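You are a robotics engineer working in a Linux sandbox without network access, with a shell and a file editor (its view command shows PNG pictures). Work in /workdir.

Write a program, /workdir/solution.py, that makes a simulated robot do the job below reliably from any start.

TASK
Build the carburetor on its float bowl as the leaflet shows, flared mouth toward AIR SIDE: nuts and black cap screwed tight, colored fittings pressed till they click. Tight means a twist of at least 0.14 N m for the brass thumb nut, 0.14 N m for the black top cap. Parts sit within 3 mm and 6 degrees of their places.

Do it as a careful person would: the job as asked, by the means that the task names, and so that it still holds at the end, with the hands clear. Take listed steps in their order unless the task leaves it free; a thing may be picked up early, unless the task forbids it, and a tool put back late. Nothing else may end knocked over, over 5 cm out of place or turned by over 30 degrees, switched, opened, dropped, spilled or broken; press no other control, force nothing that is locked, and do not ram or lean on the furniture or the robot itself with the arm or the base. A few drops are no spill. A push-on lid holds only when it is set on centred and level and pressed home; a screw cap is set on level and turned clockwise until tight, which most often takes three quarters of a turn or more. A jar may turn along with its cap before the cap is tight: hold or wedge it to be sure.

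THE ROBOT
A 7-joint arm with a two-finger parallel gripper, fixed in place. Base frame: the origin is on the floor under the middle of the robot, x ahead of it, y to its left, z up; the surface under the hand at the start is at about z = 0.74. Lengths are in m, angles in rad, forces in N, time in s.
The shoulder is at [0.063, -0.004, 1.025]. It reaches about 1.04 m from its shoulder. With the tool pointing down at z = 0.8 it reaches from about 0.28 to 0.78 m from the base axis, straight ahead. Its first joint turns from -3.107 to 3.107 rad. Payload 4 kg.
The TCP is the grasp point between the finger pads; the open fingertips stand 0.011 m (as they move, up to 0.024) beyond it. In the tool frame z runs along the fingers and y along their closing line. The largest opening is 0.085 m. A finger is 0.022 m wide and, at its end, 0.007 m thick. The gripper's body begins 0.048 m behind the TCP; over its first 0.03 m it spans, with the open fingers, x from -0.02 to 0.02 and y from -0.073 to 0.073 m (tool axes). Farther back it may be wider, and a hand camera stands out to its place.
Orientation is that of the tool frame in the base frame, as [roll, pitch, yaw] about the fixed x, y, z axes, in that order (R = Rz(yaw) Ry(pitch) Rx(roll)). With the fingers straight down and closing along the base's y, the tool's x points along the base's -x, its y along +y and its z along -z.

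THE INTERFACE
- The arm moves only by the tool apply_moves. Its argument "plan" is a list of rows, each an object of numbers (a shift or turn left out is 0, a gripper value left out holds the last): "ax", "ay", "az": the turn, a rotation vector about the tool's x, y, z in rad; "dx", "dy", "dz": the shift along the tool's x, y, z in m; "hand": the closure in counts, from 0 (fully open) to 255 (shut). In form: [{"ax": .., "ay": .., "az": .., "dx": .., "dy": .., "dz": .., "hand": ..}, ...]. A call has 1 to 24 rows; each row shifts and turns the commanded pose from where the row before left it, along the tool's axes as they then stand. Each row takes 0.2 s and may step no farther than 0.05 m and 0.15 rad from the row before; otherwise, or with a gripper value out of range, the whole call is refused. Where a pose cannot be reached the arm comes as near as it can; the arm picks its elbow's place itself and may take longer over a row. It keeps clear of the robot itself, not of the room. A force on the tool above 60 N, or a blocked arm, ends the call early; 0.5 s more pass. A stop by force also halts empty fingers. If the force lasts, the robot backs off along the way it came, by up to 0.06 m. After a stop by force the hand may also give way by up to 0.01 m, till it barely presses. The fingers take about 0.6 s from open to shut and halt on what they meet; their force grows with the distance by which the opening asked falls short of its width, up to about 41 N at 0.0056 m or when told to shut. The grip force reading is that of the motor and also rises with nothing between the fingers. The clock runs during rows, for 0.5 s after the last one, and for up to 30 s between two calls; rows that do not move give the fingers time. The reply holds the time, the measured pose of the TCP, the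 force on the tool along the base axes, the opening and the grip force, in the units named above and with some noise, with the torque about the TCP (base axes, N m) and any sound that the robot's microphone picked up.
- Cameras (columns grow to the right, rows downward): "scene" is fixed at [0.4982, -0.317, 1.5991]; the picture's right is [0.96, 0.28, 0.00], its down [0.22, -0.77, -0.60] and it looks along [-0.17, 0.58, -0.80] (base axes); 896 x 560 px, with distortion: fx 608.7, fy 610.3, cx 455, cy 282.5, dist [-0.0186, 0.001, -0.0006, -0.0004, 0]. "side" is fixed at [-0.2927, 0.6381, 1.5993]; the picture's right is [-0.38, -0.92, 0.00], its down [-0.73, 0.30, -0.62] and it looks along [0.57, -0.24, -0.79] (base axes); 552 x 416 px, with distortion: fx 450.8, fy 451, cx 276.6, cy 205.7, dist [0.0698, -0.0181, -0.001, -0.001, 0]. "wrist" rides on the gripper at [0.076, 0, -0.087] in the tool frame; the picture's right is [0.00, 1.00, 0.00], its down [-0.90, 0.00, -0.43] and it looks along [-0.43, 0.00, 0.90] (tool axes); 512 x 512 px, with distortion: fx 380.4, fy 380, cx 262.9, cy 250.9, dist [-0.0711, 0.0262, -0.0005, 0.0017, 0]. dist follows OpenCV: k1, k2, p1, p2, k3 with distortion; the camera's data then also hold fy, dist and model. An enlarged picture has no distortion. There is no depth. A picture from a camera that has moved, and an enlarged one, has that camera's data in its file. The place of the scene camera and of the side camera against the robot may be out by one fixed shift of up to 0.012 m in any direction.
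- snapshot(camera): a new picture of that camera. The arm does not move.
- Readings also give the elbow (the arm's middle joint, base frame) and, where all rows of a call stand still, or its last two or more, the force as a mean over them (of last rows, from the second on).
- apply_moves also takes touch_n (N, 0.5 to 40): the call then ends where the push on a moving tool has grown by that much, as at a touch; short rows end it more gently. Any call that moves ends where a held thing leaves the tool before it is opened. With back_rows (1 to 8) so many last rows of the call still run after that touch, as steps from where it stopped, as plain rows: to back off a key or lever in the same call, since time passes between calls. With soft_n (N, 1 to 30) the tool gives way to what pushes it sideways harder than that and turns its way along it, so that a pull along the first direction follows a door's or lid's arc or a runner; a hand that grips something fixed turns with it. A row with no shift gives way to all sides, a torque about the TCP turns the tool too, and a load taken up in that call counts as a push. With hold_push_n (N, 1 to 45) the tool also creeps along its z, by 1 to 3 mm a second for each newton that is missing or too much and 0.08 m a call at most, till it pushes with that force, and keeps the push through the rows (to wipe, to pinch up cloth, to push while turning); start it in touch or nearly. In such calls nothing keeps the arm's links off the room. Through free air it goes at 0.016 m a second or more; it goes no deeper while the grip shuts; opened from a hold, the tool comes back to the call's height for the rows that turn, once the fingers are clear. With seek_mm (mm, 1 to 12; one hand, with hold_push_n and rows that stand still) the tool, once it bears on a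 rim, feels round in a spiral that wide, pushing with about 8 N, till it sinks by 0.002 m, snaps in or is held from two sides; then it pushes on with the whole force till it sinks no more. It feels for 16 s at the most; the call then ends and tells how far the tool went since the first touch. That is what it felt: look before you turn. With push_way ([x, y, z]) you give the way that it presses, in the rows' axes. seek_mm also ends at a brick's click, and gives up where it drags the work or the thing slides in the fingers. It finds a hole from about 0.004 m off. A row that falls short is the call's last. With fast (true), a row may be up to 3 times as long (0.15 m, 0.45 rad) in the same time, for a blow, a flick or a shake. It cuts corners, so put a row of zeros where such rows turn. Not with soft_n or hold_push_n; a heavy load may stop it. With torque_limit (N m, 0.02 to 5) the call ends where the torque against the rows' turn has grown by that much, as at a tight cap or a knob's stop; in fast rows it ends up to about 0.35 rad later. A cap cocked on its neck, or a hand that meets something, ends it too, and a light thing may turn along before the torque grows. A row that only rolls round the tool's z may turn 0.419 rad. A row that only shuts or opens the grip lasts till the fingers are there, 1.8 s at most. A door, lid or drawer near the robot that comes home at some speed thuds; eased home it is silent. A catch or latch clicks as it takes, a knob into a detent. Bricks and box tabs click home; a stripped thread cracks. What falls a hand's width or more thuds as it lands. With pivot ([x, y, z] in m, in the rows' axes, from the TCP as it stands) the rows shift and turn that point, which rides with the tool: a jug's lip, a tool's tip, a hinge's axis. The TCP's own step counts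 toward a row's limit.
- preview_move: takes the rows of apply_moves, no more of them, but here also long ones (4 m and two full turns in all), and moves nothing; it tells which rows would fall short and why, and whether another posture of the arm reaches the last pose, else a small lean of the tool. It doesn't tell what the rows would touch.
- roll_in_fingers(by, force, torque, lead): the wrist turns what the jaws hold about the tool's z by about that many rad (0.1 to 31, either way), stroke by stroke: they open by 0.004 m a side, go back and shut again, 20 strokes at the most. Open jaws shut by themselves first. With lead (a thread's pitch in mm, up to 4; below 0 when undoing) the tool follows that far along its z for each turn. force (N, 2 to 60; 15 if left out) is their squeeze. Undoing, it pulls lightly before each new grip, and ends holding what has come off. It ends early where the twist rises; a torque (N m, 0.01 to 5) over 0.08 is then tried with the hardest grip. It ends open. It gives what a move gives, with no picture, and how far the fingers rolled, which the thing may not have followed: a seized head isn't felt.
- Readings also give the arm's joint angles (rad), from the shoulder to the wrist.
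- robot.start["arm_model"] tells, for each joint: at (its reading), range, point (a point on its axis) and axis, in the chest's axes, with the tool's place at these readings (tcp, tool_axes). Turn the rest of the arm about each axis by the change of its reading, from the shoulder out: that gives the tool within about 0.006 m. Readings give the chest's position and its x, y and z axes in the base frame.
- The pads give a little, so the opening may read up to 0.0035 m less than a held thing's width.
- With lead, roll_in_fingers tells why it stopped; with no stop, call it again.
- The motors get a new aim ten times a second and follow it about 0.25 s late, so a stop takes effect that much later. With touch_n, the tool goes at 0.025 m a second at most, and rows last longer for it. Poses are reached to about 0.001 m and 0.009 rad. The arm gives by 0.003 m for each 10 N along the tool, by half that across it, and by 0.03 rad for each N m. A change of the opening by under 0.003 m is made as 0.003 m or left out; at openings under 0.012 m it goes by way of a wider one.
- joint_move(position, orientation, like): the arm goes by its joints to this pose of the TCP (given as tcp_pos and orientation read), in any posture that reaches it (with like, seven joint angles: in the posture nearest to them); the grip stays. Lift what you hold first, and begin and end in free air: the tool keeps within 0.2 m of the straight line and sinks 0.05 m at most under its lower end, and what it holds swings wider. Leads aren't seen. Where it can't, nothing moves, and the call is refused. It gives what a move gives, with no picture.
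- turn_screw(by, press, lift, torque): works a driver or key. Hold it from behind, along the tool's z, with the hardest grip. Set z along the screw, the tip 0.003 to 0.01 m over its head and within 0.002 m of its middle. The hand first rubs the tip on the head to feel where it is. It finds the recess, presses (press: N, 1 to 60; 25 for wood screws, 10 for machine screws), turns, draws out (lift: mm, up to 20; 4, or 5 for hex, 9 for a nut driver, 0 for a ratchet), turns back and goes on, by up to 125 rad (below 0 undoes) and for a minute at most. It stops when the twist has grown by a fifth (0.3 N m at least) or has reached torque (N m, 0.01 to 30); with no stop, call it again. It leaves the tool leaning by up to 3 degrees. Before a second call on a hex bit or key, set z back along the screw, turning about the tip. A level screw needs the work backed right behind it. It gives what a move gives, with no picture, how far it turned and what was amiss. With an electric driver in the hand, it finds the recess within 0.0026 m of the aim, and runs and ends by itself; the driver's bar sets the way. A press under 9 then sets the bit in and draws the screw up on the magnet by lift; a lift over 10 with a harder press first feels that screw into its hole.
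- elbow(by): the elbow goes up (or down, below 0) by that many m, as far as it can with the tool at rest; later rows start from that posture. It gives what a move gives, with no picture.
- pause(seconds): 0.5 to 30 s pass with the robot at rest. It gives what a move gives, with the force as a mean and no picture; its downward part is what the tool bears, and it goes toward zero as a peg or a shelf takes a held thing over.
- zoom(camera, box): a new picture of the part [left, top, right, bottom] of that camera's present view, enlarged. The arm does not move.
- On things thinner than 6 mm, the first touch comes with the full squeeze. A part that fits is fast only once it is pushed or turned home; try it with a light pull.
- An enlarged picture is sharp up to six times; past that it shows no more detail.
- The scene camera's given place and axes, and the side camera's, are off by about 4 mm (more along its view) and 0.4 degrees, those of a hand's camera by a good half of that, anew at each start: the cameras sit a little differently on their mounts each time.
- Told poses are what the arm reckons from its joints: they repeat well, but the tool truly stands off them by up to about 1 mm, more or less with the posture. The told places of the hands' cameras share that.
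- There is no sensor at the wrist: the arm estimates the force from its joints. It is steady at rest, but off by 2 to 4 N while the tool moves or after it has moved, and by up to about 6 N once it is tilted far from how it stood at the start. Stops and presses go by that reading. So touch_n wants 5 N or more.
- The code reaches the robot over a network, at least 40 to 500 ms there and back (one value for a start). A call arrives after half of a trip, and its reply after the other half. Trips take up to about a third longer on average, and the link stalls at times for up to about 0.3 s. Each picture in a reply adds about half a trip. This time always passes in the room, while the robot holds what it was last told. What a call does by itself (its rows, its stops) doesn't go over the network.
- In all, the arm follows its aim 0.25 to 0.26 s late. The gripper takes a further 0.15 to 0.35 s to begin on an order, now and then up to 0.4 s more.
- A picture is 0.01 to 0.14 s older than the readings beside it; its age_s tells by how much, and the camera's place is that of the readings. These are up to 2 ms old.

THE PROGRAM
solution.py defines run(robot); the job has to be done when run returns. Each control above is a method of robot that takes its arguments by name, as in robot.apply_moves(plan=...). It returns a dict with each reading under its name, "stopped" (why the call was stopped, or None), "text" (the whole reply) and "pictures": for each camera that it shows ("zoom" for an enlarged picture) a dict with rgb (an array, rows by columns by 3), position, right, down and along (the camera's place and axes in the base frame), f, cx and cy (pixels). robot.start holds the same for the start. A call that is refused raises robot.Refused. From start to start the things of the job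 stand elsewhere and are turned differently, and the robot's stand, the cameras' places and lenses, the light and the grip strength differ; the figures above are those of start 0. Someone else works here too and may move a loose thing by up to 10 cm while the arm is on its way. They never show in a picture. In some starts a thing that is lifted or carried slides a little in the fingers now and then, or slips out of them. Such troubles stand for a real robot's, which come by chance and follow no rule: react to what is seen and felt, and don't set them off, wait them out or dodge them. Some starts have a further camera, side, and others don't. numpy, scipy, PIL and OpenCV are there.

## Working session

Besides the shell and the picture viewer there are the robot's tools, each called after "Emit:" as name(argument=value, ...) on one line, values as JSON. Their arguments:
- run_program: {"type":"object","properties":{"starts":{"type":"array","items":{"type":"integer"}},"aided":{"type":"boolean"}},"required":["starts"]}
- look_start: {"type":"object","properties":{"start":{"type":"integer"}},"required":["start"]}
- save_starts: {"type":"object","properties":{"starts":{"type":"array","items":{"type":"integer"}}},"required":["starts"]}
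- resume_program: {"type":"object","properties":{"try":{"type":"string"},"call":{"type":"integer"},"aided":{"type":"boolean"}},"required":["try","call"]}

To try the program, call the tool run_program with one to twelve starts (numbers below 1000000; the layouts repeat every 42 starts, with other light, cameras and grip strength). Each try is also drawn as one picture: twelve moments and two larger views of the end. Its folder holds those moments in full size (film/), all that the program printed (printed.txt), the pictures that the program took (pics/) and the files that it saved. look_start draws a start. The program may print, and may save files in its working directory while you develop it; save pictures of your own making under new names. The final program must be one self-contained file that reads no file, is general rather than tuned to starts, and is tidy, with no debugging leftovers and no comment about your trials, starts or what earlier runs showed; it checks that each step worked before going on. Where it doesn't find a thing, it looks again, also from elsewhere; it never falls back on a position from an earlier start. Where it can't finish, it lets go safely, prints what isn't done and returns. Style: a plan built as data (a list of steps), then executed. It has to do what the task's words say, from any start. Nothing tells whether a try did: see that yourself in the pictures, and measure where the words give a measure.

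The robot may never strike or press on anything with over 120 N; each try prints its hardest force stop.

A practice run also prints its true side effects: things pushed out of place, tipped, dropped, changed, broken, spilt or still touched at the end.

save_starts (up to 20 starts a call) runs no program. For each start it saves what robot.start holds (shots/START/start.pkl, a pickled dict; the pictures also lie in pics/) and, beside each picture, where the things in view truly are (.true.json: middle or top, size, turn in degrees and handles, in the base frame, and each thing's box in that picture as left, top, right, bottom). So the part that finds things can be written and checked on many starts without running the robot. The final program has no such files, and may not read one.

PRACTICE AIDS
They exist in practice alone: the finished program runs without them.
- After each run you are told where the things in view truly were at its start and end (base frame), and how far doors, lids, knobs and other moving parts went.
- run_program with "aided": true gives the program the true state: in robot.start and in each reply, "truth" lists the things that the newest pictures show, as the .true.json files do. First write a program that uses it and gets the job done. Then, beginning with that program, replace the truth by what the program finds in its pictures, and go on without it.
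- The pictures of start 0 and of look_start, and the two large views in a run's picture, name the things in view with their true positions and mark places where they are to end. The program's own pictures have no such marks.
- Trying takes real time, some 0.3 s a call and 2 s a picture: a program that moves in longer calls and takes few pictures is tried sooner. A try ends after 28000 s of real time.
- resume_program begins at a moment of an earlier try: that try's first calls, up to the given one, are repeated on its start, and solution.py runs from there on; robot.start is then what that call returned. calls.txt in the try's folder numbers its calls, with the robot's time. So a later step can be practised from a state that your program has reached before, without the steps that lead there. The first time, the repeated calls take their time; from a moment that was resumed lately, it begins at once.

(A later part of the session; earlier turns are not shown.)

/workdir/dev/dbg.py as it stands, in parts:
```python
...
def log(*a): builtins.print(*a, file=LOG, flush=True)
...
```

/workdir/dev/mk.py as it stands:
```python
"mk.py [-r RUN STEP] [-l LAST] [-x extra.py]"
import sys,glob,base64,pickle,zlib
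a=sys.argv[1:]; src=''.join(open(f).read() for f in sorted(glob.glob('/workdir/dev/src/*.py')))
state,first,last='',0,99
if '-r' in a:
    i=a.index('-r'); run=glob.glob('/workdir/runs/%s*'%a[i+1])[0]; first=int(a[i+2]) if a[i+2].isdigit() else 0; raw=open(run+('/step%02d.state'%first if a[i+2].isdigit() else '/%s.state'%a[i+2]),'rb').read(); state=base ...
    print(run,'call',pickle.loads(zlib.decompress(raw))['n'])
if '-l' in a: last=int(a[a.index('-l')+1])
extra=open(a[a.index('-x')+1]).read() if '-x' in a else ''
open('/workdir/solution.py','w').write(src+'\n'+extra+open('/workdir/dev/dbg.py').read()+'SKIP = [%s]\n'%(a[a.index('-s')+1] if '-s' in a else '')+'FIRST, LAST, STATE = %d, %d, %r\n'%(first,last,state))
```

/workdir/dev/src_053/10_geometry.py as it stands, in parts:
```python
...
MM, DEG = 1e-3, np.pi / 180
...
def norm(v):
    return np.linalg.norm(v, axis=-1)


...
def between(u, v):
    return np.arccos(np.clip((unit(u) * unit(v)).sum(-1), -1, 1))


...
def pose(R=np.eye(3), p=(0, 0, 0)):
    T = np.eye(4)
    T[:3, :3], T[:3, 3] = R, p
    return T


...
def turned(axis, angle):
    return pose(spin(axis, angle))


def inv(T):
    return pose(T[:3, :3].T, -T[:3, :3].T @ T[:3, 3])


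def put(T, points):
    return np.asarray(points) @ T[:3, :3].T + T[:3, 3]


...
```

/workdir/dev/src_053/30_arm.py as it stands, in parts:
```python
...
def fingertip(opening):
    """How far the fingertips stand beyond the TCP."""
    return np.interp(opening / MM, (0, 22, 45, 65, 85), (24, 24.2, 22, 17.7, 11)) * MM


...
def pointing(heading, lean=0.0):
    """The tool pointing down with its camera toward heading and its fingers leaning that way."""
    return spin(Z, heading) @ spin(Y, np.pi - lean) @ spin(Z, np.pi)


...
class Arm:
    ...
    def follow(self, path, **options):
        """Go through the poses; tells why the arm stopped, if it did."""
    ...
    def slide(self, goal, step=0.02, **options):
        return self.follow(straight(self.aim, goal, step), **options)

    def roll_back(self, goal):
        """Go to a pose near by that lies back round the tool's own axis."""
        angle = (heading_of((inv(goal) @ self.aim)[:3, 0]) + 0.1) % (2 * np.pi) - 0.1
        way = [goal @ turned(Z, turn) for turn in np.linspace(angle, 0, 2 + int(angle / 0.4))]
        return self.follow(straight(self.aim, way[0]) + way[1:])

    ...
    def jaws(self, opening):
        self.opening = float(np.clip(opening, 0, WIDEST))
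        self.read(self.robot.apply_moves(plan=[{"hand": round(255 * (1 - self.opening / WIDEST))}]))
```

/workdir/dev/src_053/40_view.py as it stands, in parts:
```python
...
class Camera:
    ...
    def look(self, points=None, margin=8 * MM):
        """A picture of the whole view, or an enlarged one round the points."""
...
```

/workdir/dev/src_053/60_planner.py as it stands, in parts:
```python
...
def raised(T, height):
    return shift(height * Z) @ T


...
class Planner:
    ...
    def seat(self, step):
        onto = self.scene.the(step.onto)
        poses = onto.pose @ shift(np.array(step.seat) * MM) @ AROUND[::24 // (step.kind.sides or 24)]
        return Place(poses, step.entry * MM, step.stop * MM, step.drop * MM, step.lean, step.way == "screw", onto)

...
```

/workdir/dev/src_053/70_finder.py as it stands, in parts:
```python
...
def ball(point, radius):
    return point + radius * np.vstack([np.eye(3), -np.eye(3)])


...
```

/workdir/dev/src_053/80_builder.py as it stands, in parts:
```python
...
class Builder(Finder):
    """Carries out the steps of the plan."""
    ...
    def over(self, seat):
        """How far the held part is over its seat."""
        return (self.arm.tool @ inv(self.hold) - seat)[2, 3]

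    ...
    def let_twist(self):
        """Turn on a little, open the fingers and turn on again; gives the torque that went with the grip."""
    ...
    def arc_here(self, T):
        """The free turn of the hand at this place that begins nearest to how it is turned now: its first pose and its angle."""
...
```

```bash
cd /workdir; d=$(ls -d runs/054*); grep -E 'torque_limit' $d/log.txt | cut -c1-130 | tail -22; echo; awk '/^== /{s=$2} s==4 && /torque_limit/' runs/040_start46/log.txt | cut -c1-130 | tail -12; grep -c . runs/040_start46/calls.txt; grep -E '^==' runs/040_start46/log.txt; grep -c REFUSED runs/040_start46/log.txt; sed -n '165,175p' runs/040_start46/calls.txt;  sed -n '165,175p' $d/calls.txt
```

```text
  272 apply {'torque_limit': 0.4, 'n': 6} z=103.2 F=[-4.6 -7.6  3.4] tz=0.040 w=22.1 g=24  
  276 apply {'torque_limit': 0.4, 'n': 6} z=102.6 F=[-4.3 -7.1  1.6] tz=0.190 w=22.1 g=25  
  280 apply {'torque_limit': 0.4, 'n': 6} z=102.3 F=[-2.8 -9.   2.7] tz=-0.210 w=21.6 g=25  
  284 apply {'torque_limit': 0.4, 'n': 6} z=102.1 F=[-4.2 -6.2  1.4] tz=-0.010 w=21.6 g=25  
  288 apply {'torque_limit': 0.4, 'n': 6} z=102.7 F=[-5.2 -6.6  4. ] tz=-0.250 w=22.1 g=25  
  292 apply {'torque_limit': 0.4, 'n': 6} z=102.2 F=[-3.  -8.3  1.1] tz=-0.180 w=22.1 g=25  
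  296 apply {'torque_limit': 0.4, 'n': 6} z=101.3 F=[-3.6 -7.5  0.8] tz=-0.010 w=22.1 g=25  
  300 apply {'torque_limit': 0.4, 'n': 6} z=101.4 F=[-4.8 -6.9  1.5] tz=0.100 w=21.6 g=25  
  304 apply {'torque_limit': 0.4, 'n': 6} z=101.2 F=[-2.2 -8.8  1.8] tz=0.100 w=21.6 g=25  
  308 apply {'torque_limit': 0.4, 'n': 6} z=100.9 F=[-2.6 -8.2  0.2] tz=-0.220 w=22.1 g=25  
  312 apply {'torque_limit': 0.4, 'n': 6} z=101.2 F=[-3.5 -8.4  2.5] tz=-0.030 w=22.1 g=24  
  316 apply {'torque_limit': 0.4, 'n': 6} z=101.0 F=[-3.1 -6.8  3.8] tz=-0.130 w=21.6 g=24  
  320 apply {'torque_limit': 0.4, 'n': 6} z=100.1 F=[-3.7 -3.9 -0.2] tz=-0.060 w=21.6 g=24  
  324 apply {'torque_limit': 0.4, 'n': 5} z=99.7 F=[-4.6 -4.8  1.5] tz=0.110 w=21.6 g=25  
  334 apply {'torque_limit': 0.4, 'n': 5} z=99.6 F=[-3.1 -6.4  1.7] tz=0.100 w=21.6 g=25  
  344 apply {'torque_limit': 0.4, 'n': 5} z=99.4 F=[-1.6 -0.4 -1.1] tz=-0.190 w=22.1 g=25 stopped in row 4: the torque grew by the
  354 apply {'torque_limit': 0.4, 'n': 5} z=98.3 F=[-1.8 -3.   0.5] tz=0.000 w=21.6 g=24  
  364 apply {'torque_limit': 0.4, 'n': 5} z=98.2 F=[-2.8 -4.9  0.1] tz=0.240 w=21.6 g=25  
  374 apply {'torque_limit': 0.4, 'n': 5} z=98.0 F=[-3.6 -5.9 -0.3] tz=0.230 w=21.6 g=25  
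  384 apply {'torque_limit': 0.4, 'n': 5} z=98.1 F=[-2.7 -5.4  0. ] tz=0.130 w=21.6 g=25  
  394 apply {'torque_limit': 0.4, 'n': 5} z=98.1 F=[-2.6 -0.3  0.6] tz=0.000 w=21.6 g=25 stopped in row 5: the torque grew by the 
  404 apply {'torque_limit': 0.4, 'n': 5} z=97.7 F=[-2.8 -3.6  0.6] tz=0.120 w=21.6 g=25  

  292 apply {'torque_limit': 0.4, 'n': 6} z=102.3 F=[-4.4 -5.8  1.9] tz=-0.020 w=21.6 g=25  
  296 apply {'torque_limit': 0.4, 'n': 6} z=101.9 F=[-1.8 -6.3  1.6] tz=-0.130 w=22.1 g=25  
  300 apply {'torque_limit': 0.4, 'n': 6} z=101.8 F=[-2.6 -4.9  4. ] tz=-0.140 w=22.1 g=25  
  304 apply {'torque_limit': 0.4, 'n': 6} z=100.8 F=[-1.4 -4.8  0.9] tz=-0.010 w=21.6 g=25  
  308 apply {'torque_limit': 0.4, 'n': 6} z=101.4 F=[-3.2 -5.7  1.3] tz=-0.180 w=21.6 g=25  
  312 apply {'torque_limit': 0.4, 'n': 6} z=101.1 F=[-0.6 -6.6  2.1] tz=-0.040 w=22.1 g=25  
  316 apply {'torque_limit': 0.4, 'n': 6} z=100.9 F=[-1.9 -6.   3.9] tz=0.060 w=22.1 g=25  
  320 apply {'torque_limit': 0.4, 'n': 6} z=100.7 F=[-1.7 -1.6 -0.2] tz=-0.070 w=22.1 g=25  
  324 apply {'torque_limit': 0.4, 'n': 5} z=100.5 F=[-3.  -3.4  0.8] tz=0.100 w=22.1 g=24  
  334 apply {'torque_limit': 0.4, 'n': 5} z=100.1 F=[-1.9 -5.9  0.4] tz=-0.030 w=22.1 g=24  
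  344 apply {'torque_limit': 0.4, 'n': 5} z=99.7 F=[-0.6 -0.4 -0.8] tz=-0.080 w=22.1 g=25 stopped in row 5: the torque grew by the
  354 apply {'torque_limit': 0.4, 'n': 5} z=98.7 F=[-2.  -2.7  1.6] tz=0.210 w=22.1 g=25  
1180
== 0 first float on its pin call 36 cpu 60 wall 373
== 1 second float on its pin call 65 cpu 62 wall 421
== 2 gasket over the studs call 107 cpu 65 wall 472
== 3 body over the studs call 132 cpu 66 wall 511
== 4 first thumb nut call 170 cpu 68 wall 567
== 5 second thumb nut call 382 cpu 74 wall 838
== 6 white inlet in the side boss call 785 cpu 78 wall 1373
== 7 blue choke in the rear boss call 816 cpu 80 wall 1414
== 8 yellow vent in the front boss call 898 cpu 93 wall 1532
== 9 slide in the tower call 932 cpu 94 wall 1579
== 10 needle in the slide call 958 cpu 99 wall 1624
== 11 spring in the slide call 984 cpu 101 wall 1676
== 12 black cap on the tower call 1010 cpu 104 wall 1708
== 13 red boot on the cap call 1118 cpu 108 wall 2036
2
165 386.7 s apply_moves
166 386.8 s zoom
167 388.5 s joint_move
168 388.6 s zoom
169 396.3 s joint_move
170 396.4 s zoom
171 400.0 s joint_move
172 400.9 s joint_move
173 401.0 s zoom
174 410.8 s joint_move
175 410.9 s zoom
165 383.9 s apply_moves
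166 384.0 s zoom
167 385.7 s joint_move
168 385.8 s zoom
169 393.5 s joint_move
170 393.6 s zoom
171 396.4 s joint_move
172 397.3 s joint_move
173 397.5 s zoom
174 407.2 s joint_move
175 407.3 s zoom
```

View /workdir/runs/054_start46/film.png

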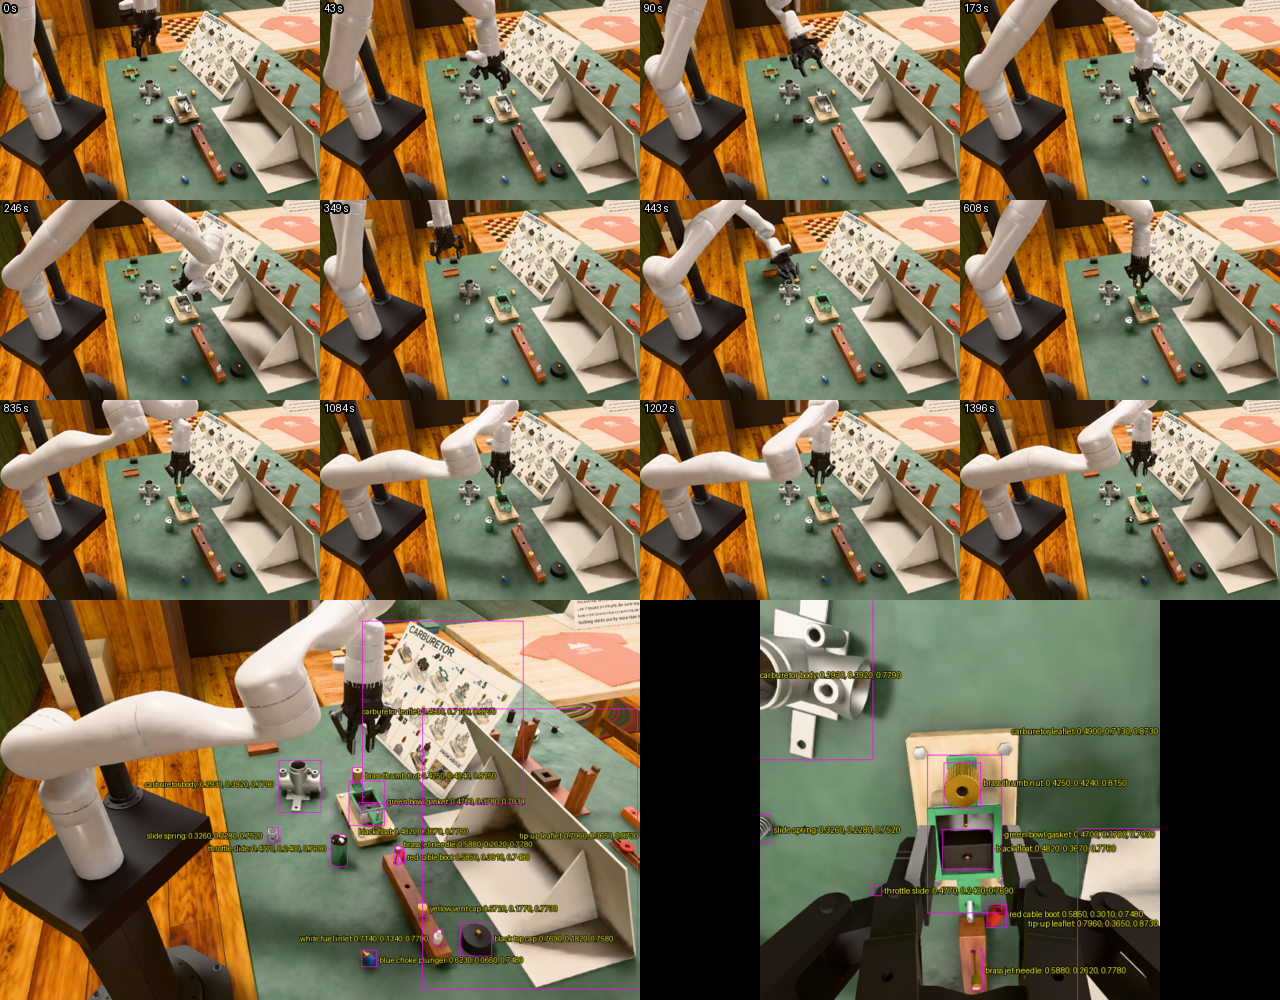

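```bash
cd /workdir; cat > dev/exp/nut13.py <<'E'
def nutz(b, part, seat):
    aim = b.arm.aim; v = b.camera.look(put(seat, ball(.02 * Z, .03))); b.arm.aim = aim
    t = [t for t in TAP.truth if t['name'].split()[-1] == part.kind.name.split()[-1] and norm(np.array(t['centre'][:2]) - seat[:2, 3]) < .01]
    return [x['yaw'] for x in t]
COUNT = [0]
def screw(self, seat, pitch):
    arm, part, hold = self.arm, self.held, self.hold
    grip = part.kind.grips[0]
    deep = pose(pointing(0), ((grip.zone[1] - grip.bite - 1) * MM + fingertip(self.grip)) * Z)
    start, full_arc = self.arc_here(seat @ deep)
    arc = full_arc - between(start[:3, 0], arm.aim[:3, 0])
    first = height = self.over(seat)
    extra = 0
    while extra < 7:
        starting, height = height > first - MM, max(height - pitch * arc / (2 * np.pi), 0)
        low = raised(seat, height - (1.5 if starting else 0.4) * MM)
        turns = np.linspace(0, arc, 2 + int(arc / (0.14 if starting else 0.3)))
        arm.follow([low @ turned(Z, -turn) @ hold for turn in turns]); g = arm.pinch
        arm.jaws(self.grip + 7 * MM)
        if height == 0: extra += 1; log('# low', g, nutz(self, part, seat))
        hold, arc = inv(seat) @ start, full_arc
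        if extra < 7:
            arm.roll_back(raised(seat, height) @ hold); arm.jaws(self.grip - 1.0 * MM)
    def pinch(d, n=3):
        for _ in range(n):
            arm.jaws(self.grip + 7 * MM); arm.roll_back(raised(start, (arm.aim - start)[2, 3])); arm.slide(start); arm.jaws(self.grip - d * MM)
            arm.follow([raised(start, -.4 * MM) @ turned(Z, t) for t in np.linspace(0, arc - 19 * DEG, 6)]); g = arm.pinch
            tw = self.let_twist(); log('# pinch', d, g, '%.2f' % tw, nutz(self, part, seat))
    def bear(want, n=2, turn=1):
        opening = 15 * MM
        top = raised(start, self.held.kind.shape.top + fingertip(opening) - (start - seat)[2, 3])
        for _ in range(n):
            arm.slide(raised(arm.aim, (top - arm.aim)[2, 3] + 6 * MM), 10 * MM); arm.aim = arm.tool; arm.jaws(opening); arm.roll_back(raised(top, 4 * MM)); idle = arm.force[2]
            for depth in range(2, 24, 2):
                if arm.force[2] - idle < want: arm.follow([raised(top, -depth * MM)] * 2)
            F0 = arm.force[2] - idle
            arm.follow([arm.aim @ turned(Z, t * turn) for t in np.linspace(0, arc, 2 + int(arc / 0.25))]); F, w = arm.force - (0, 0, idle), arm.width
            arm.slide(raised(arm.aim, (top - arm.aim)[2, 3] + 6 * MM), 10 * MM)
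            log('# bear', want, turn, '%.0f' % F0, F, '%.1f' % (w / MM), nutz(self, part, seat))
    if COUNT[0] == 0:
        for d in (2, 3, 4, 5, 22): pinch(d)
        bear(22, 1, 0)
        for want in (8, 15, 22, 30): bear(want)
    else:
        bear(22, 1, 0)
        for want in (8, 15, 22): bear(want)
        for d in (1, 2, 3, 4, 5, 22): pinch(d, 2)
    COUNT[0] += 1; arm.jaws(self.grip + 7 * MM)
    return True
Builder.screw = screw
E
python3 dev/mk.py -s 0,1 -l 5 -x dev/exp/nut13.py
```

```text
(no output)
```

Emit:
run_program(starts=[129,131,59], aided=true)

```text
start 129: the program ran to its end; ended at 1532 s after 1046 calls; force stops 0; side effects: none; picture: runs/055_start129/film.png
truly, at the start (base frame, m): black float middle [0.511, 0.31, 0.752], turned 14.0 degrees; black float middle [0.283, 0.446, 0.752], turned -1.0 degrees; green bowl gasket middle [0.141, 0.608, 0.755], turned -45.0 degrees; carburetor body middle [0.413, 0.589, 0.779], turned 90.0 degrees; throttle slide middle [0.505, 0.162, 0.769], turned 14.0 degrees; brass jet needle middle [0.623, 0.368, 0.778], turned -45.0 degrees; slide spring middle [0.535, 0.228, 0.752], turned 21.0 degrees; brass thumb nut middle [0.353, 0.47, 0.751], turned -141.0 degrees; brass thumb nut middle [0.261, 0.69, 0.751], turned 52.0 degrees; black top cap middle [0.412, 0.316, 0.758], turned -10.0 degrees; red cable boot middle [0.466, 0.276, 0.748], turned -69.0 degrees; blue choke plunger middle [0.815, 0.203, 0.748], turned -155.0 degrees; yellow vent cap middle [0.707, 0.283, 0.773], turned -45.0 degrees; white fuel inlet middle [0.749, 0.241, 0.779], turned -45.0 degrees
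truly, at the end (base frame, m): black float middle [0.511, 0.31, 0.752], turned 14.0 degrees; black float middle [0.283, 0.446, 0.752], turned -1.0 degrees; green bowl gasket middle [0.506, 0.485, 0.793], turned -45.0 degrees; carburetor body middle [0.504, 0.483, 0.834], turned -45.0 degrees; throttle slide middle [0.505, 0.162, 0.769], turned 14.0 degrees; brass jet needle middle [0.623, 0.368, 0.778], turned -45.0 degrees; slide spring middle [0.535, 0.228, 0.752], turned 21.0 degrees; brass thumb nut middle [0.46, 0.53, 0.815], turned -109.0 degrees; brass thumb nut middle [0.551, 0.439, 0.815], turned 98.0 degrees; black top cap middle [0.412, 0.316, 0.758], turned -10.0 degrees; red cable boot middle [0.466, 0.276, 0.748], turned -69.0 degrees; blue choke plunger middle [0.815, 0.203, 0.748], turned -155.0 degrees; yellow vent cap middle [0.707, 0.283, 0.773], turned -45.0 degrees; white fuel inlet middle [0.749, 0.241, 0.779], turned -45.0 degrees; tip-up leaflet middle [0.832, 0.471, 0.873], turned 135.0 degrees; carburetor leaflet middle [0.508, 0.854, 0.873], turned -40.0 degrees
Done: first float on its pin
Done: second float on its pin
Done: gasket over the studs
Done: body over the studs
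first thumb nut: no free way for the hand
Done: first thumb nut
Done: second thumb nut

start 131: the program ran to its end; ended at 1504 s after 1033 calls; force stops 0; side effects: none; picture: runs/055_start131/film.png
truly, at the start (base frame, m): black float middle [0.46, -0.085, 0.752], turned -82.0 degrees; black float middle [0.334, -0.007, 0.752], turned -139.0 degrees; green bowl gasket middle [0.38, 0.33, 0.755], turned -90.0 degrees; carburetor body middle [0.483, 0.119, 0.779], turned -169.0 degrees; throttle slide middle [0.362, -0.225, 0.769], turned 15.0 degrees; brass jet needle middle [0.551, -0.181, 0.778], turned -90.0 degrees; slide spring middle [0.44, -0.392, 0.752], turned -54.0 degrees; brass thumb nut middle [0.441, -0.007, 0.751], turned 156.0 degrees; brass thumb nut middle [0.345, 0.154, 0.751], turned -126.0 degrees; black top cap middle [0.525, -0.477, 0.758], turned 64.0 degrees; red cable boot middle [0.486, -0.139, 0.748], turned 55.0 degrees; blue choke plunger middle [0.623, -0.163, 0.748], turned 175.0 degrees; yellow vent cap middle [0.55, -0.3, 0.773], turned -90.0 degrees; white fuel inlet middle [0.55, -0.36, 0.779], turned -90.0 degrees
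truly, at the end (base frame, m): black float middle [0.46, -0.085, 0.752], turned -82.0 degrees; black float middle [0.334, -0.007, 0.752], turned -139.0 degrees; green bowl gasket middle [0.55, -0.015, 0.793], turned 90.0 degrees; carburetor body middle [0.549, -0.016, 0.834], turned -90.0 degrees; throttle slide middle [0.362, -0.225, 0.769], turned 15.0 degrees; brass jet needle middle [0.551, -0.181, 0.778], turned -90.0 degrees; slide spring middle [0.44, -0.392, 0.752], turned -54.0 degrees; brass thumb nut middle [0.55, -0.079, 0.815], turned -135.0 degrees; brass thumb nut middle [0.55, 0.049, 0.815], turned -137.0 degrees; black top cap middle [0.525, -0.477, 0.758], turned 64.0 degrees; red cable boot middle [0.486, -0.139, 0.748], turned 55.0 degrees; blue choke plunger middle [0.623, -0.163, 0.748], turned 175.0 degrees; yellow vent cap middle [0.55, -0.3, 0.773], turned -90.0 degrees; white fuel inlet middle [0.55, -0.36, 0.779], turned -90.0 degrees; tip-up leaflet middle [0.771, -0.255, 0.873], turned 90.0 degrees; carburetor leaflet middle [0.717, 0.23, 0.873], turned -88.0 degrees
Done: first float on its pin
Done: second float on its pin
Done: gasket over the studs
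Done: body over the studs
Done: first thumb nut
Done: second thumb nut

start 59: the program ran to its end; ended at 433 s after 155 calls; force stops 0; side effects: tipup leaflet was pushed out of place; picture: runs/055_start59/film.png
truly, at the start (base frame, m): black float middle [0.434, -0.02, 0.752], turned 67.0 degrees; black float middle [0.552, 0.111, 0.752], turned -10.0 degrees; green bowl gasket middle [0.38, 0.28, 0.755], turned -90.0 degrees; carburetor body middle [0.556, 0.241, 0.779], turned -120.0 degrees; throttle slide middle [0.626, -0.273, 0.769], turned -56.0 degrees; brass jet needle middle [0.551, -0.231, 0.778], turned -90.0 degrees; slide spring middle [0.363, 0.102, 0.752], turned -7.0 degrees; brass thumb nut middle [0.295, 0.322, 0.751], turned 85.0 degrees; brass thumb nut middle [0.505, 0.397, 0.751], turned -136.0 degrees; black top cap middle [0.54, -0.49, 0.758], turned 26.0 degrees; red cable boot middle [0.323, -0.079, 0.748], turned -149.0 degrees; blue choke plunger middle [0.635, -0.38, 0.748], turned -116.0 degrees; yellow vent cap middle [0.55, -0.35, 0.773], turned -90.0 degrees; white fuel inlet middle [0.55, -0.41, 0.779], turned -90.0 degrees
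truly, at the end (base frame, m): black float middle [0.434, -0.02, 0.752], turned 67.0 degrees; black float middle [0.552, 0.111, 0.752], turned -10.0 degrees; green bowl gasket middle [0.55, -0.066, 0.793], turned 90.0 degrees; carburetor body middle [0.548, -0.065, 0.834], turned -90.0 degrees; throttle slide middle [0.626, -0.273, 0.769], turned -56.0 degrees; brass jet needle middle [0.551, -0.231, 0.778], turned -90.0 degrees; slide spring middle [0.363, 0.102, 0.752], turned -7.0 degrees; brass thumb nut middle [0.295, 0.322, 0.751], turned 85.0 degrees; brass thumb nut middle [0.539, 0.259, 0.755], turned -46.0 degrees; black top cap middle [0.54, -0.49, 0.758], turned 26.0 degrees; red cable boot middle [0.323, -0.079, 0.748], turned -149.0 degrees; blue choke plunger middle [0.635, -0.38, 0.748], turned -116.0 degrees; yellow vent cap middle [0.55, -0.35, 0.773], turned -90.0 degrees; white fuel inlet middle [0.55, -0.41, 0.779], turned -90.0 degrees; carburetor leaflet middle [0.799, 0.164, 0.873], turned -98.0 degrees; spool shaft middle [0.99, 0.16, 0.824], turned 90.0 degrees
Done: first float on its pin
Done: second float on its pin
Done: gasket over the studs
Done: body over the studs
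first thumb nut: no free way for the hand
first thumb nut: no free way for the hand
first thumb nut: no free way for the hand
first thumb nut: no free way for the hand
first thumb nut: no free way for the hand
first thumb nut: no free way for the hand
first thumb nut: no free way for the hand
first thumb nut: no free way for the hand
Stopped: the thumb nut could not be mounted. Not done: first thumb nut; second thumb nut; white inlet in the side boss; blue choke in the rear boss; yellow vent in the front boss; slide in the tower; needle in the slide; spring in the slide; black cap on the tower; red boot on the cap.
```

```bash
cd /workdir; for d in runs/055*; do echo "## $d"; grep -E '^(# (low|pinch|bear)|==|Trace)' $d/log.txt | cut -c1-80 | awk '/^# (low|pinch)/{sub(/^# /,""); printf "%s | ", $0; p=1; next} {if(p)print ""; p=0; print}'; done
```

```text
## runs/055_start129
== 2 gasket over the studs call 37 cpu 59 wall 157
== 3 body over the studs call 62 cpu 60 wall 210
== 4 first thumb nut call 91 cpu 62 wall 262
low 15.1 [-91.0] | low 17.3 [-91.0] | low 15.2 [-91.0] | low 16.0 [-92.0] | low 15.5 [-92.0] | low 16.7 [-92.0] | low 16.2 [-92.0] | pinch 2 18.5 0.05 [-92.0] | pinch 2 18.2 -0.07 [-92.0] | pinch 2 18.6 -0.08 [-92.0] | pinch 3 18.3 -0.03 [-92.0] | pinch 3 18.6 0.07 [-92.0] | pinch 3 18.5 -0.09 [-92.0] | pinch 4 23.7 0.17 [-92.0] | pinch 4 23.1 0.02 [-92.0] | pinch 4 24.2 -0.02 [-92.0] | pinch 5 29.1 0.24 [-94.0] | pinch 5 28.5 0.10 [-94.0] | pinch 5 28.5 0.12 [-95.0] | pinch 22 47.8 0.16 [-101.0] | pinch 22 47.3 0.23 [-101.0] | pinch 22 47.3 0.36 [-101.0] | 
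# bear 22 0 23 [-3.  -2.4 23.1] 15.6 [-101.0]
# bear 8 1 10 [ 0.9 -5.5 11.2] 14.9 [-102.0]
# bear 8 1 10 [ 2.  -4.4 12.4] 14.9 [-102.0]
# bear 15 1 15 [-0.6 -8.5 17.1] 14.9 [-103.0]
# bear 15 1 17 [ 0.4 -7.5 14.1] 15.1 [-103.0]
# bear 22 1 23 [-1.5 -8.2 19.1] 16.1 [-104.0]
# bear 22 1 22 [ 2.5 -9.5 19.7] 15.1 [-105.0]
# bear 30 1 31 [ -4.9 -15.4  29.8] 16.8 [-108.0]
# bear 30 1 31 [ -5.6 -13.1  31.4] 17.5 [-109.0]
== 5 second thumb nut call 616 cpu 78 wall 1184
low 2.0 [145.0] | low 4.5 [71.0] | low 4.2 [-3.0] | low 0.8 [-46.0] | low 3.6 [-117.0] | low 2.1 [-152.0] | low 3.3 [133.0] | 
# bear 22 0 24 [-5.9 -5.2 23.7] 15.1 [133.0]
# bear 8 1 9 [0.  1.8 8.2] 14.9 [107.0]
# bear 8 1 11 [ 0.2  1.3 10.1] 14.9 [104.0]
# bear 15 1 16 [-0.8 -6.2 16.3] 14.9 [102.0]
# bear 15 1 16 [ 0.8 -5.2 15. ] 14.9 [102.0]
# bear 22 1 22 [-1.6 -7.8 23.3] 15.6 [100.0]
# bear 22 1 24 [-0.9 -8.3 22. ] 15.6 [99.0]
pinch 1 5.2 0.01 [99.0] | pinch 1 4.9 0.05 [99.0] | pinch 2 18.8 0.25 [99.0] | pinch 2 18.4 0.14 [99.0] | pinch 3 19.2 0.02 [99.0] | pinch 3 19.1 0.16 [99.0] | pinch 4 26.2 0.17 [99.0] | pinch 4 22.3 0.10 [99.0] | pinch 5 29.2 0.14 [99.0] | pinch 5 29.2 0.23 [99.0] | pinch 22 48.1 0.29 [98.0] | pinch 22 47.6 0.26 [98.0] | 
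== 6 white inlet in the side boss call 1044 cpu 82 wall 1873
## runs/055_start131
== 2 gasket over the studs call 40 cpu 61 wall 155
== 3 body over the studs call 65 cpu 62 wall 212
== 4 first thumb nut call 94 cpu 64 wall 262
low 4.0 [-115.0] | low 4.2 [175.0] | low 1.1 [135.0] | low 4.1 [65.0] | low 4.1 [-5.0] | low 2.2 [-44.0] | low 4.7 [-114.0] | pinch 2 17.7 0.09 [-122.0] | pinch 2 18.4 0.01 [-122.0] | pinch 2 18.8 -0.07 [-122.0] | pinch 3 19.1 0.02 [-122.0] | pinch 3 18.9 0.01 [-122.0] | pinch 3 19.8 0.09 [-122.0] | pinch 4 18.9 0.07 [-122.0] | pinch 4 19.3 0.15 [-122.0] | pinch 4 19.9 -0.00 [-122.0] | pinch 5 20.2 0.01 [-123.0] | pinch 5 20.3 0.09 [-123.0] | pinch 5 19.7 0.12 [-123.0] | pinch 22 48.8 0.20 [-132.0] | pinch 22 48.4 0.22 [-132.0] | pinch 22 48.8 0.15 [-133.0] | 
# bear 22 0 25 [-4.9  0.  24.8] 14.9 [-133.0]
# bear 8 1 12 [-3.6 -3.4 12.6] 14.4 [-134.0]
# bear 8 1 11 [-4.1 -2.2 10.6] 14.9 [-134.0]
# bear 15 1 19 [-5.7 -5.4 19.5] 14.9 [-135.0]
# bear 15 1 17 [-7.3 -5.5 19.9] 14.9 [-135.0]
# bear 22 1 25 [-8.1 -6.7 25.5] 15.1 [-136.0]
# bear 22 1 22 [-7.2 -5.9 22.2] 14.9 [-136.0]
# bear 30 1 32 [ -9.6 -10.7  29.4] 14.9 [-137.0]
# bear 30 1 30 [-10.   -8.5  31.3] 14.9 [-138.0]
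== 5 second thumb nut call 587 cpu 69 wall 1025
low 4.2 [171.0] | low 2.1 [131.0] | low 3.9 [61.0] | low 4.2 [-9.0] | low 1.3 [-47.0] | low 4.3 [-112.0] | low 4.4 [-120.0] | 
# bear 22 0 24 [-8.   1.4 24.4] 15.1 [-119.0]
# bear 8 1 9 [-4.5 -2.  10.3] 14.9 [-129.0]
# bear 8 1 9 [-3.7 -3.1 10.8] 14.9 [-130.0]
# bear 15 1 17 [-9.  -3.9 19.1] 15.1 [-133.0]
# bear 15 1 18 [-6.8 -4.5 15. ] 15.1 [-133.0]
# bear 22 1 22 [-8.1 -4.2 20.4] 15.6 [-133.0]
# bear 22 1 24 [-9.4 -4.  23. ] 15.6 [-135.0]
pinch 1 5.4 -0.02 [-135.0] | pinch 1 5.7 -0.05 [-135.0] | pinch 2 19.4 -0.03 [-135.0] | pinch 2 18.8 0.19 [-135.0] | pinch 3 19.2 0.12 [-135.0] | pinch 3 19.3 0.07 [-135.0] | pinch 4 20.0 0.05 [-135.0] | pinch 4 20.0 -0.01 [-135.0] | pinch 5 20.9 0.14 [-135.0] | pinch 5 21.0 0.18 [-135.0] | pinch 22 48.6 0.16 [-135.0] | pinch 22 48.7 0.26 [-135.0] | 
== 6 white inlet in the side boss call 1033 cpu 88 wall 1785
## runs/055_start59
== 2 gasket over the studs call 39 cpu 61 wall 161
== 3 body over the studs call 64 cpu 62 wall 227
== 4 first thumb nut call 99 cpu 72 wall 306
```

```bash
cd /workdir; grep -c heard runs/055*/log.txt; grep -E '^(thing|error)' runs/055_start59/log.txt; awk '/^== 4/{p=1} p' runs/055_start59/log.txt | cut -c1-190 | head -60
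```

```text
runs/055_start129/log.txt:0
runs/055_start131/log.txt:0
runs/055_start59/log.txt:0
error [-1.5 -0.1  1.5  2.7 -4.2  5.9] table 0.7393 clutter 834
thing float bowl 0.79 [ 0.  0. 37.] up 1.0 0
thing leaflet stand 0.68 [-231.7  241.   134. ] up 1.0 -8
thing leaflet stand 0.50 [240.4 214.5 134. ] up 1.0 -180
thing rack 0.77 [254.3   1.3  14.9] up 1.0 0
thing gasket 0.66 [-345.5 -170.7   15.3] up 1.0 -180
thing cradle 0.00 [-345.5 -170.7    6.8] up 1.0 -180
thing carburetor body 0.90 [-306.5    6.2   38.9] up 1.0 -30
thing float 0.88 [-176.9    1.1   11.6] up 1.0 -98
thing float 0.81 [ -46.8 -115.8   11.9] up -0.0 -118
thing yellow vent cap 0.87 [285.5   1.6  33.2] up 1.0 90
thing thumb nut 0.90 [-462.7  -47.5   10.8] up -0.0 -118
thing thumb nut 0.85 [-387.4 -257.2   10.8] up -0.0 -123
thing black top cap 0.85 [425.4  -8.1  17.7] up 1.0 90
thing red cable boot 0.78 [  13.4 -226.5    7.3] up 0.0 -117
thing blue choke plunger 0.78 [315.   86.4   8.1] up -0.0 75
thing white fuel inlet 0.82 [345.7   1.7  38.8] up 1.0 90
thing jet needle 0.72 [165.9   3.9  37.8] up 1.0 90
thing slide spring 0.78 [-167.6 -187.4   11.6] up 1.0 90
thing throttle slide 0.90 [207.   77.7  29. ] up 1.0 90
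== 4 first thumb nut call 99 cpu 72 wall 306
  100 joint {} z=120.6 F=[-0.9  0.9 -0.3] tz=0.060 w=47.5 g=0  
  101 joint {} z=104.1 F=[ 0.1 -0.1  0.3] tz=0.060 w=47.5 g=0  
  103 joint {} z=100.4 F=[0.4 0.8 0.4] tz=0.150 w=47.5 g=0  
# examine thumb nut [(0.82, 0.94, 0.0), (0.37, 0.61, 1.0), (0.82, 0.93, 0.0), (0.38, 0.6, -1.0), (0.47, 0.61, -0.0), (0.49, 0.63, -0.0)] 0.82 0.94
# grasp (0, -90, 11.5, 4, 0) 0
  105 apply {'n': 1, 'hand': 156} z=100.4 F=[0.5 0.9 0.4] tz=0.160 w=33.5 g=0  
  106 joint {} z=95.7 F=[-1.4  0.  -1.7] tz=0.070 w=33.5 g=0  
# confirm 0.96 [ 0.3  0.1 -0. ]
  108 apply {'n': 2} z=70.1 F=[-1.3 -0.6 -0.1] tz=0.110 w=33.5 g=0  
  109 apply {'touch_n': 6, 'n': 13} z=31.3 F=[-0.4 -0.7 -0.4] tz=0.090 w=33.5 g=0  
# confirm 0.96 [-0.3  0.1 -0. ]
# off [ 0.3 -0.6  0.4]
  111 apply {'n': 1, 'hand': 213} z=30.7 F=[ 0.1 -0.3  0.3] tz=0.050 w=22.0 g=35  
  112 apply {'n': 2} z=41.4 F=[ 0.7 -0.3 -2.2] tz=0.010 w=22.0 g=35  
  113 apply {'n': 6} z=75.9 F=[-0.4 -0.7 -1.3] tz=-0.030 w=22.0 g=35  
# hold 0.99 [-0.3  0.  -0.7  0.   0.5  0. ]
#   err [ 0.9  2.  -0.3] tilt 89/90 
  115 joint {} z=44.8 F=[ 0.8  2.1 -2.2] tz=0.050 w=22.0 g=36  
# hold 0.98 [ 0.2  0.  -0.6 -0.  -1.   0.1]
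#   err [ 0.3  1.5 -1.2] tilt 92/91 
  117 apply {'n': 3} z=33.0 F=[-0.4 -0.6 -2.5] tz=0.120 w=22.0 g=36  
# hold 0.97 [ 0.2  0.  -0.6 -0.  -0.8  0.1]
#   err [ 0.3  1.9 -0.3] tilt 90/89 
  119 apply {'n': 1} z=32.1 F=[-1.2  0.2 -2.8] tz=0.160 w=22.0 g=36  
  120 apply {'touch_n': 6, 'n': 3} z=29.7 F=[-2.4 -0.5  2. ] tz=0.150 w=22.0 g=35  
# over 0.31
  121 apply {'n': 1, 'hand': 165} z=29.7 F=[-1.2  0.2 -1.6] tz=0.160 w=30.2 g=0  
  122 apply {'n': 6} z=71.3 F=[ 1.1  1.1 -1.9] tz=-0.050 w=30.2 g=0  
  123 joint {} z=104.8 F=[ 0.1  0.8 -0.6] tz=-0.010 w=30.2 g=0  
  125 joint {} z=100.9 F=[0.1 0.6 1.4] tz=0.110 w=30.2 g=0  
# examine thumb nut [(0.89, 0.99, 0.0), (0.34, 0.48, 1.0), (0.88, 0.99, 0.0), (0.52, 0.66, -1.0), (0.43, 0.52, -0.0), (0.5, 0.62, 0.0)] 0.89 0.99
# grasp (0, -60, 11.5, 2.5, 0) 0
  127 apply {'n': 1, 'hand': 156} z=100.9 F=[0.  0.6 1.5] tz=0.110 w=33.5 g=0  
  128 joint {} z=85.5 F=[-1.  -0.8 -1.9] tz=0.160 w=33.5 g=0  
# confirm 0.99 [0.1 0.  0. ]
  130 apply {'n': 2} z=63.2 F=[-0.1 -0.5 -2. ] tz=0.130 w=33.5 g=0  
  131 apply {'touch_n': 6, 'n': 13} z=29.0 F=[-2.5  0.5 -1.7] tz=0.120 w=33.5 g=0  
# confirm 0.99 [ 0.2 -0.   0. ]
# off [ 0.5  0.1 -0.3]
  133 apply {'n': 1, 'hand': 213} z=29.2 F=[-2.5  0.4 -1.7] tz=0.130 w=22.0 g=36  
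  134 apply {'n': 2} z=38.7 F=[-1.3  1.6 -3.5] tz=-0.130 w=22.0 g=35  
  135 apply {'n': 6} z=69.1 F=[-0.3  1.9 -1.3] tz=0.100 w=22.0 g=35  
# hold 1.00 [ 0.2  0.   0.3 -0.  -0.1 -0. ]
#   err [ 1.1  1.1 -1.2] tilt 90/90 
  137 joint {} z=129.4 F=[-0.6  0.1 -2.5] tz=0.220 w=22.0 g=36  
  138 joint {} z=120.9 F=[0.5 2.3 2. ] tz=0.150 w=22.0 g=35  
  139 joint {} z=36.3 F=[-0.2  2.4  2. ] tz=0.080 w=22.0 g=35  
# hold 0.98 [ 0.5 -0.  -0.1 -0.1  0.  -0.1]
#   err [ 0.2  1.1 -0.6] tilt 0/0 
  141 apply {'n': 3} z=26.1 F=[-0.2  1.3  1.5] tz=0.110 w=22.0 g=35  
# hold 0.95 [ 0.4 -0.  -0.1 -0.1 -0.1 -0.1]
#   err [ 0.2  1.3 -0.9] tilt 0/0 
  143 apply {'n': 1} z=22.7 F=[0.5 1.2 1.7] tz=0.150 w=22.0 g=35  
  144 apply {'touch_n': 6, 'n': 1} z=22.3 F=[0.6 0.6 2.6] tz=0.070 w=22.0 g=35  
# over 1.60
  145 apply {'n': 1, 'hand': 165} z=21.9 F=[0.7 0.5 1.8] tz=0.020 w=29.9 g=0  
  146 apply {'n': 6} z=44.4 F=[1.2 2.3 1.9] tz=0.170 w=29.9 g=0  
# trouble no free way for the hand
  147 apply {'n': 5} z=66.5 F=[1.2 1.5 3.1] tz=0.270 w=29.9 g=0  
```

View /workdir/runs/055_start59/film.png

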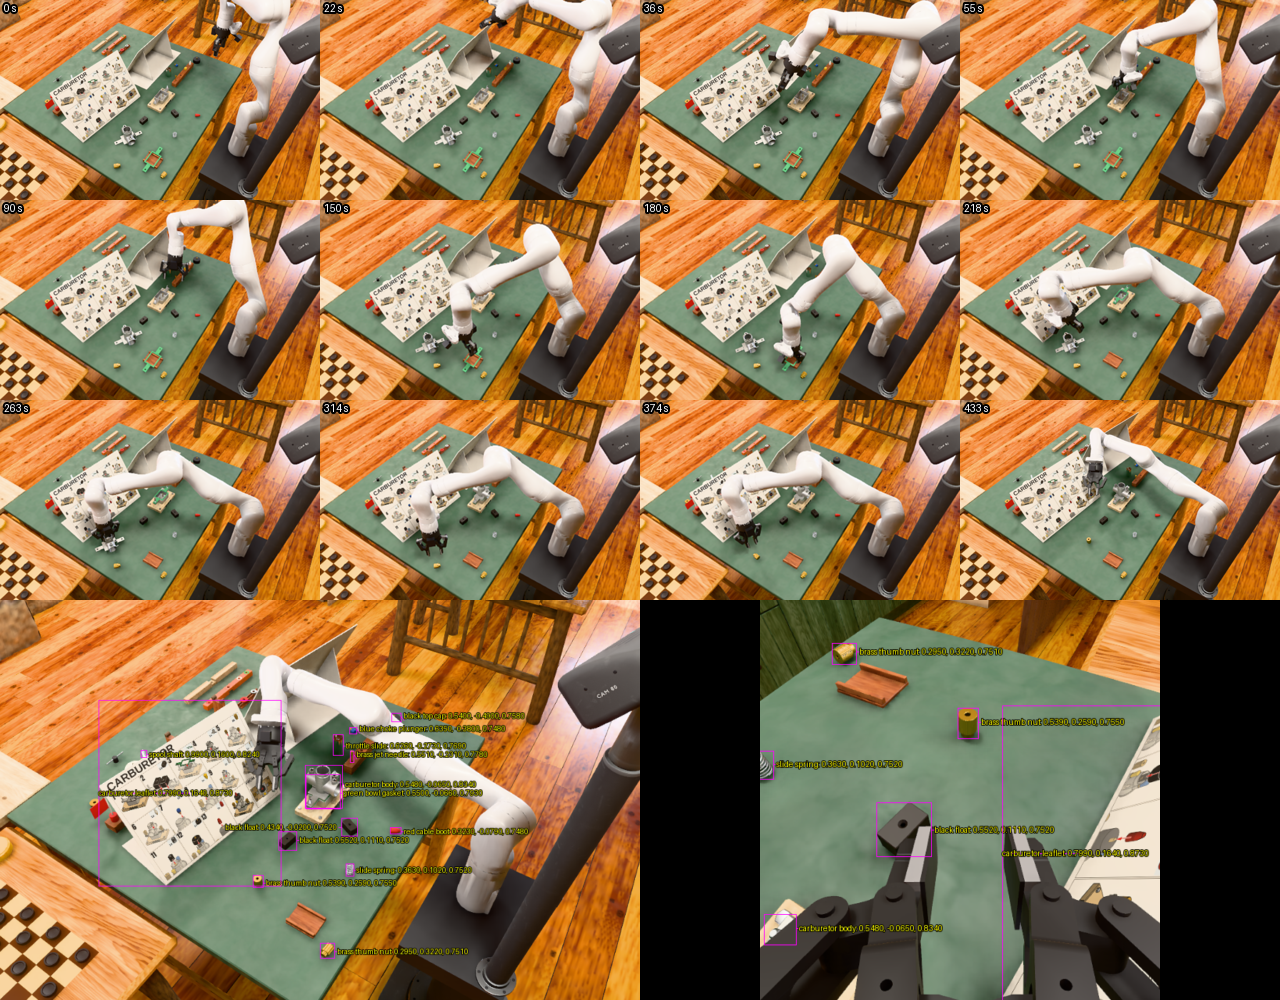

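```bash
cd /workdir; cat dev/rl.py; ls runs/055_start59/*.state runs/055_start129/*.state; awk '/^== 4/{p=1} p' runs/055_start59/log.txt | cut -c1-150 | tail -24; grep -B8 -A4 'no free way' runs/055_start129/log.txt | cut -c1-150; grep -l 'no free way' runs/*/printed.txt
```

```text
"load a run: views by Tap number"
import glob,pickle,json,zlib,numpy as np,cv2,os,re
exec(''.join(open(f).read() for f in sorted(glob.glob('/workdir/dev/src/*.py'))))
np.set_printoptions(precision=2,suppress=True,linewidth=200)
KN = {k.name: k for k in list(globals().values()) if isinstance(k, Kind)}
class Run:
    def __init__(s,name):
        s.dir=sorted(glob.glob('/workdir/runs/%s*'%name))[0]; s.fits=pickle.load(open(s.dir+'/fits.pkl','rb'))
        s.js={f:json.load(open(f)) for f in glob.glob(s.dir+'/pics/*.json') if 'true' not in f and ('zoom' in f or 'wrist' in f)}
        s.poses={n:P for f in s.fits for n,P in f[5]}
        calls=[l.split() for l in open(s.dir+'/calls.txt') if l[0].isdigit()]
        txt=open(s.dir+'/log.txt').read(); logged={int(x) for x in re.findall(r'^  (\d+) ',txt,re.M)}; last=int(re.findall(r'calls (\d+)',txt)[-1])
        s.shots=[n for n in range(min(logged),last+1) if n not in logged]
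        s.files=sorted(glob.glob(s.dir+'/pics/*.png'),key=lambda f:int(os.path.basename(f).split('_')[0]))
        s.files=[f for f in s.files if not os.path.basename(f).startswith('000')]; s.files=s.files[-len(s.shots):]
    def file(s,n): return s.files[s.shots.index(n)-len(s.shots)]
    def view(s,n):
        f=s.file(n); j=json.load(open(f[:-3]+'json')); j['rgb']=cv2.imread(f)[:,:,::-1].copy(); v=View(j)
        if n in s.poses: v.pose=s.poses[n]
        return v
    def state(s,name): return pickle.loads(zlib.decompress(open(s.dir+'/'+name+'.state','rb').read()))
def overlay(v,shape,T,col=(0,255,255)):
    im=v.rgb[:,:,::-1].copy(); sp,_=shape.edges(put(inv(T),v.pose[:3,3]))
    for p in v.pixels(put(T,sp)): cv2.circle(im,tuple(np.round(p*16).astype(int).tolist()),24,col,-1,cv2.LINE_AA,4)
    return im
runs/055_start129/line112.state
runs/055_start129/line135.state
runs/055_start129/line162.state
runs/055_start129/line58.state
runs/055_start129/line638.state
runs/055_start129/line664.state
runs/055_start129/line83.state
runs/055_start129/step02.state
runs/055_start129/step03.state
runs/055_start129/step04.state
runs/055_start129/step05.state
runs/055_start129/step06.state
runs/055_start59/line119.state
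runs/055_start59/line143.state
runs/055_start59/line60.state
runs/055_start59/line91.state
runs/055_start59/step02.state
runs/055_start59/step03.state
runs/055_start59/step04.state
#   err [ 0.2  1.3 -0.9] tilt 0/0 
  143 apply {'n': 1} z=22.7 F=[0.5 1.2 1.7] tz=0.150 w=22.0 g=35  
  144 apply {'touch_n': 6, 'n': 1} z=22.3 F=[0.6 0.6 2.6] tz=0.070 w=22.0 g=35  
# over 1.60
  145 apply {'n': 1, 'hand': 165} z=21.9 F=[0.7 0.5 1.8] tz=0.020 w=29.9 g=0  
  146 apply {'n': 6} z=44.4 F=[1.2 2.3 1.9] tz=0.170 w=29.9 g=0  
# trouble no free way for the hand
  147 apply {'n': 5} z=66.5 F=[1.2 1.5 3.1] tz=0.270 w=29.9 g=0  
# trouble no free way for the hand
  148 apply {'n': 5} z=89.4 F=[-1.9  1.7  2.3] tz=-0.140 w=29.9 g=0  
# trouble no free way for the hand
  149 apply {'n': 5} z=111.3 F=[-0.4  0.9  2. ] tz=-0.120 w=29.9 g=0  
# trouble no free way for the hand
  150 apply {'n': 5} z=133.7 F=[0.8 2.2 2.8] tz=0.150 w=29.9 g=0  
# trouble no free way for the hand
  151 apply {'n': 5} z=134.3 F=[1.3 2.6 2.9] tz=0.200 w=29.9 g=0  {'out of reach, approached as far as the arm can': 'row 1 (row 1: joint 6 at its end
# trouble no free way for the hand
  152 apply {'n': 5} z=136.3 F=[2.  4.  1.5] tz=0.330 w=29.9 g=0  {'out of reach, approached as far as the arm can': 'row 1 (row 1: joint 6 at its end
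# trouble no free way for the hand
  153 apply {'n': 5} z=138.4 F=[0.8 2.2 2.9] tz=0.140 w=29.9 g=0  {'out of reach, approached as far as the arm can': 'row 1 (row 1: joint 6 at its end
# trouble no free way for the hand
  154 apply {'n': 5} z=140.9 F=[0.1 1.3 2.3] tz=-0.020 w=29.9 g=0  {'out of reach, approached as far as the arm can': 'row 1 (row 1: joint 6 at its en
  155 apply {'n': 5} z=142.7 F=[-0.1  1.3  2.2] tz=-0.020 w=29.9 g=0  {'out of reach, approached as far as the arm can': 'row 1 (row 1: joint 6 at its
cpu 86 calls 155 wall 414 {'apply_moves': array([54., 90.,  0.]), 'joint_move': array([ 48., 165.,   0.]), 'snapshot': array([11., 12., 11.]), 'zoom':
  133 apply {'n': 3} z=24.4 F=[ 0.6 -0.1 -1.2] tz=-0.340 w=22.1 g=47  
# hold 0.95 [ 0.1  0.  -0.   0.1  0.1  0.1]
#   err [-0.1 -0.7 -2. ] tilt 0/0 
  135 apply {'n': 1} z=23.3 F=[-2.2  0.8 -1.5] tz=-0.080 w=22.1 g=46  
  136 apply {'touch_n': 6, 'n': 1} z=21.5 F=[-2.5  0.5 -2.4] tz=-0.020 w=22.1 g=47  
# over 1.23
  137 apply {'n': 1, 'hand': 165} z=21.6 F=[-2.5  0.5 -1.7] tz=-0.020 w=30.0 g=0  
  138 apply {'n': 6} z=44.9 F=[-0.7 -1.6 -1.7] tz=-0.230 w=30.0 g=0  
# trouble no free way for the hand
  139 apply {'n': 5} z=67.5 F=[ 0.2 -1.9 -1.7] tz=-0.210 w=30.0 g=0  
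  140 joint {} z=239.5 F=[-0.2 -0.7 -1.8] tz=-0.240 w=30.0 g=0  
  141 joint {} z=241.6 F=[-0.5 -1.4 -0.8] tz=-0.220 w=30.0 g=0  
  142 joint {} z=102.4 F=[-0.9  1.3  0.8] tz=-0.010 w=30.0 g=0  
runs/026_start3/printed.txt
runs/030_start16/printed.txt
runs/049_start148/printed.txt
runs/050_start148/printed.txt
runs/055_start129/printed.txt
runs/055_start59/printed.txt
```

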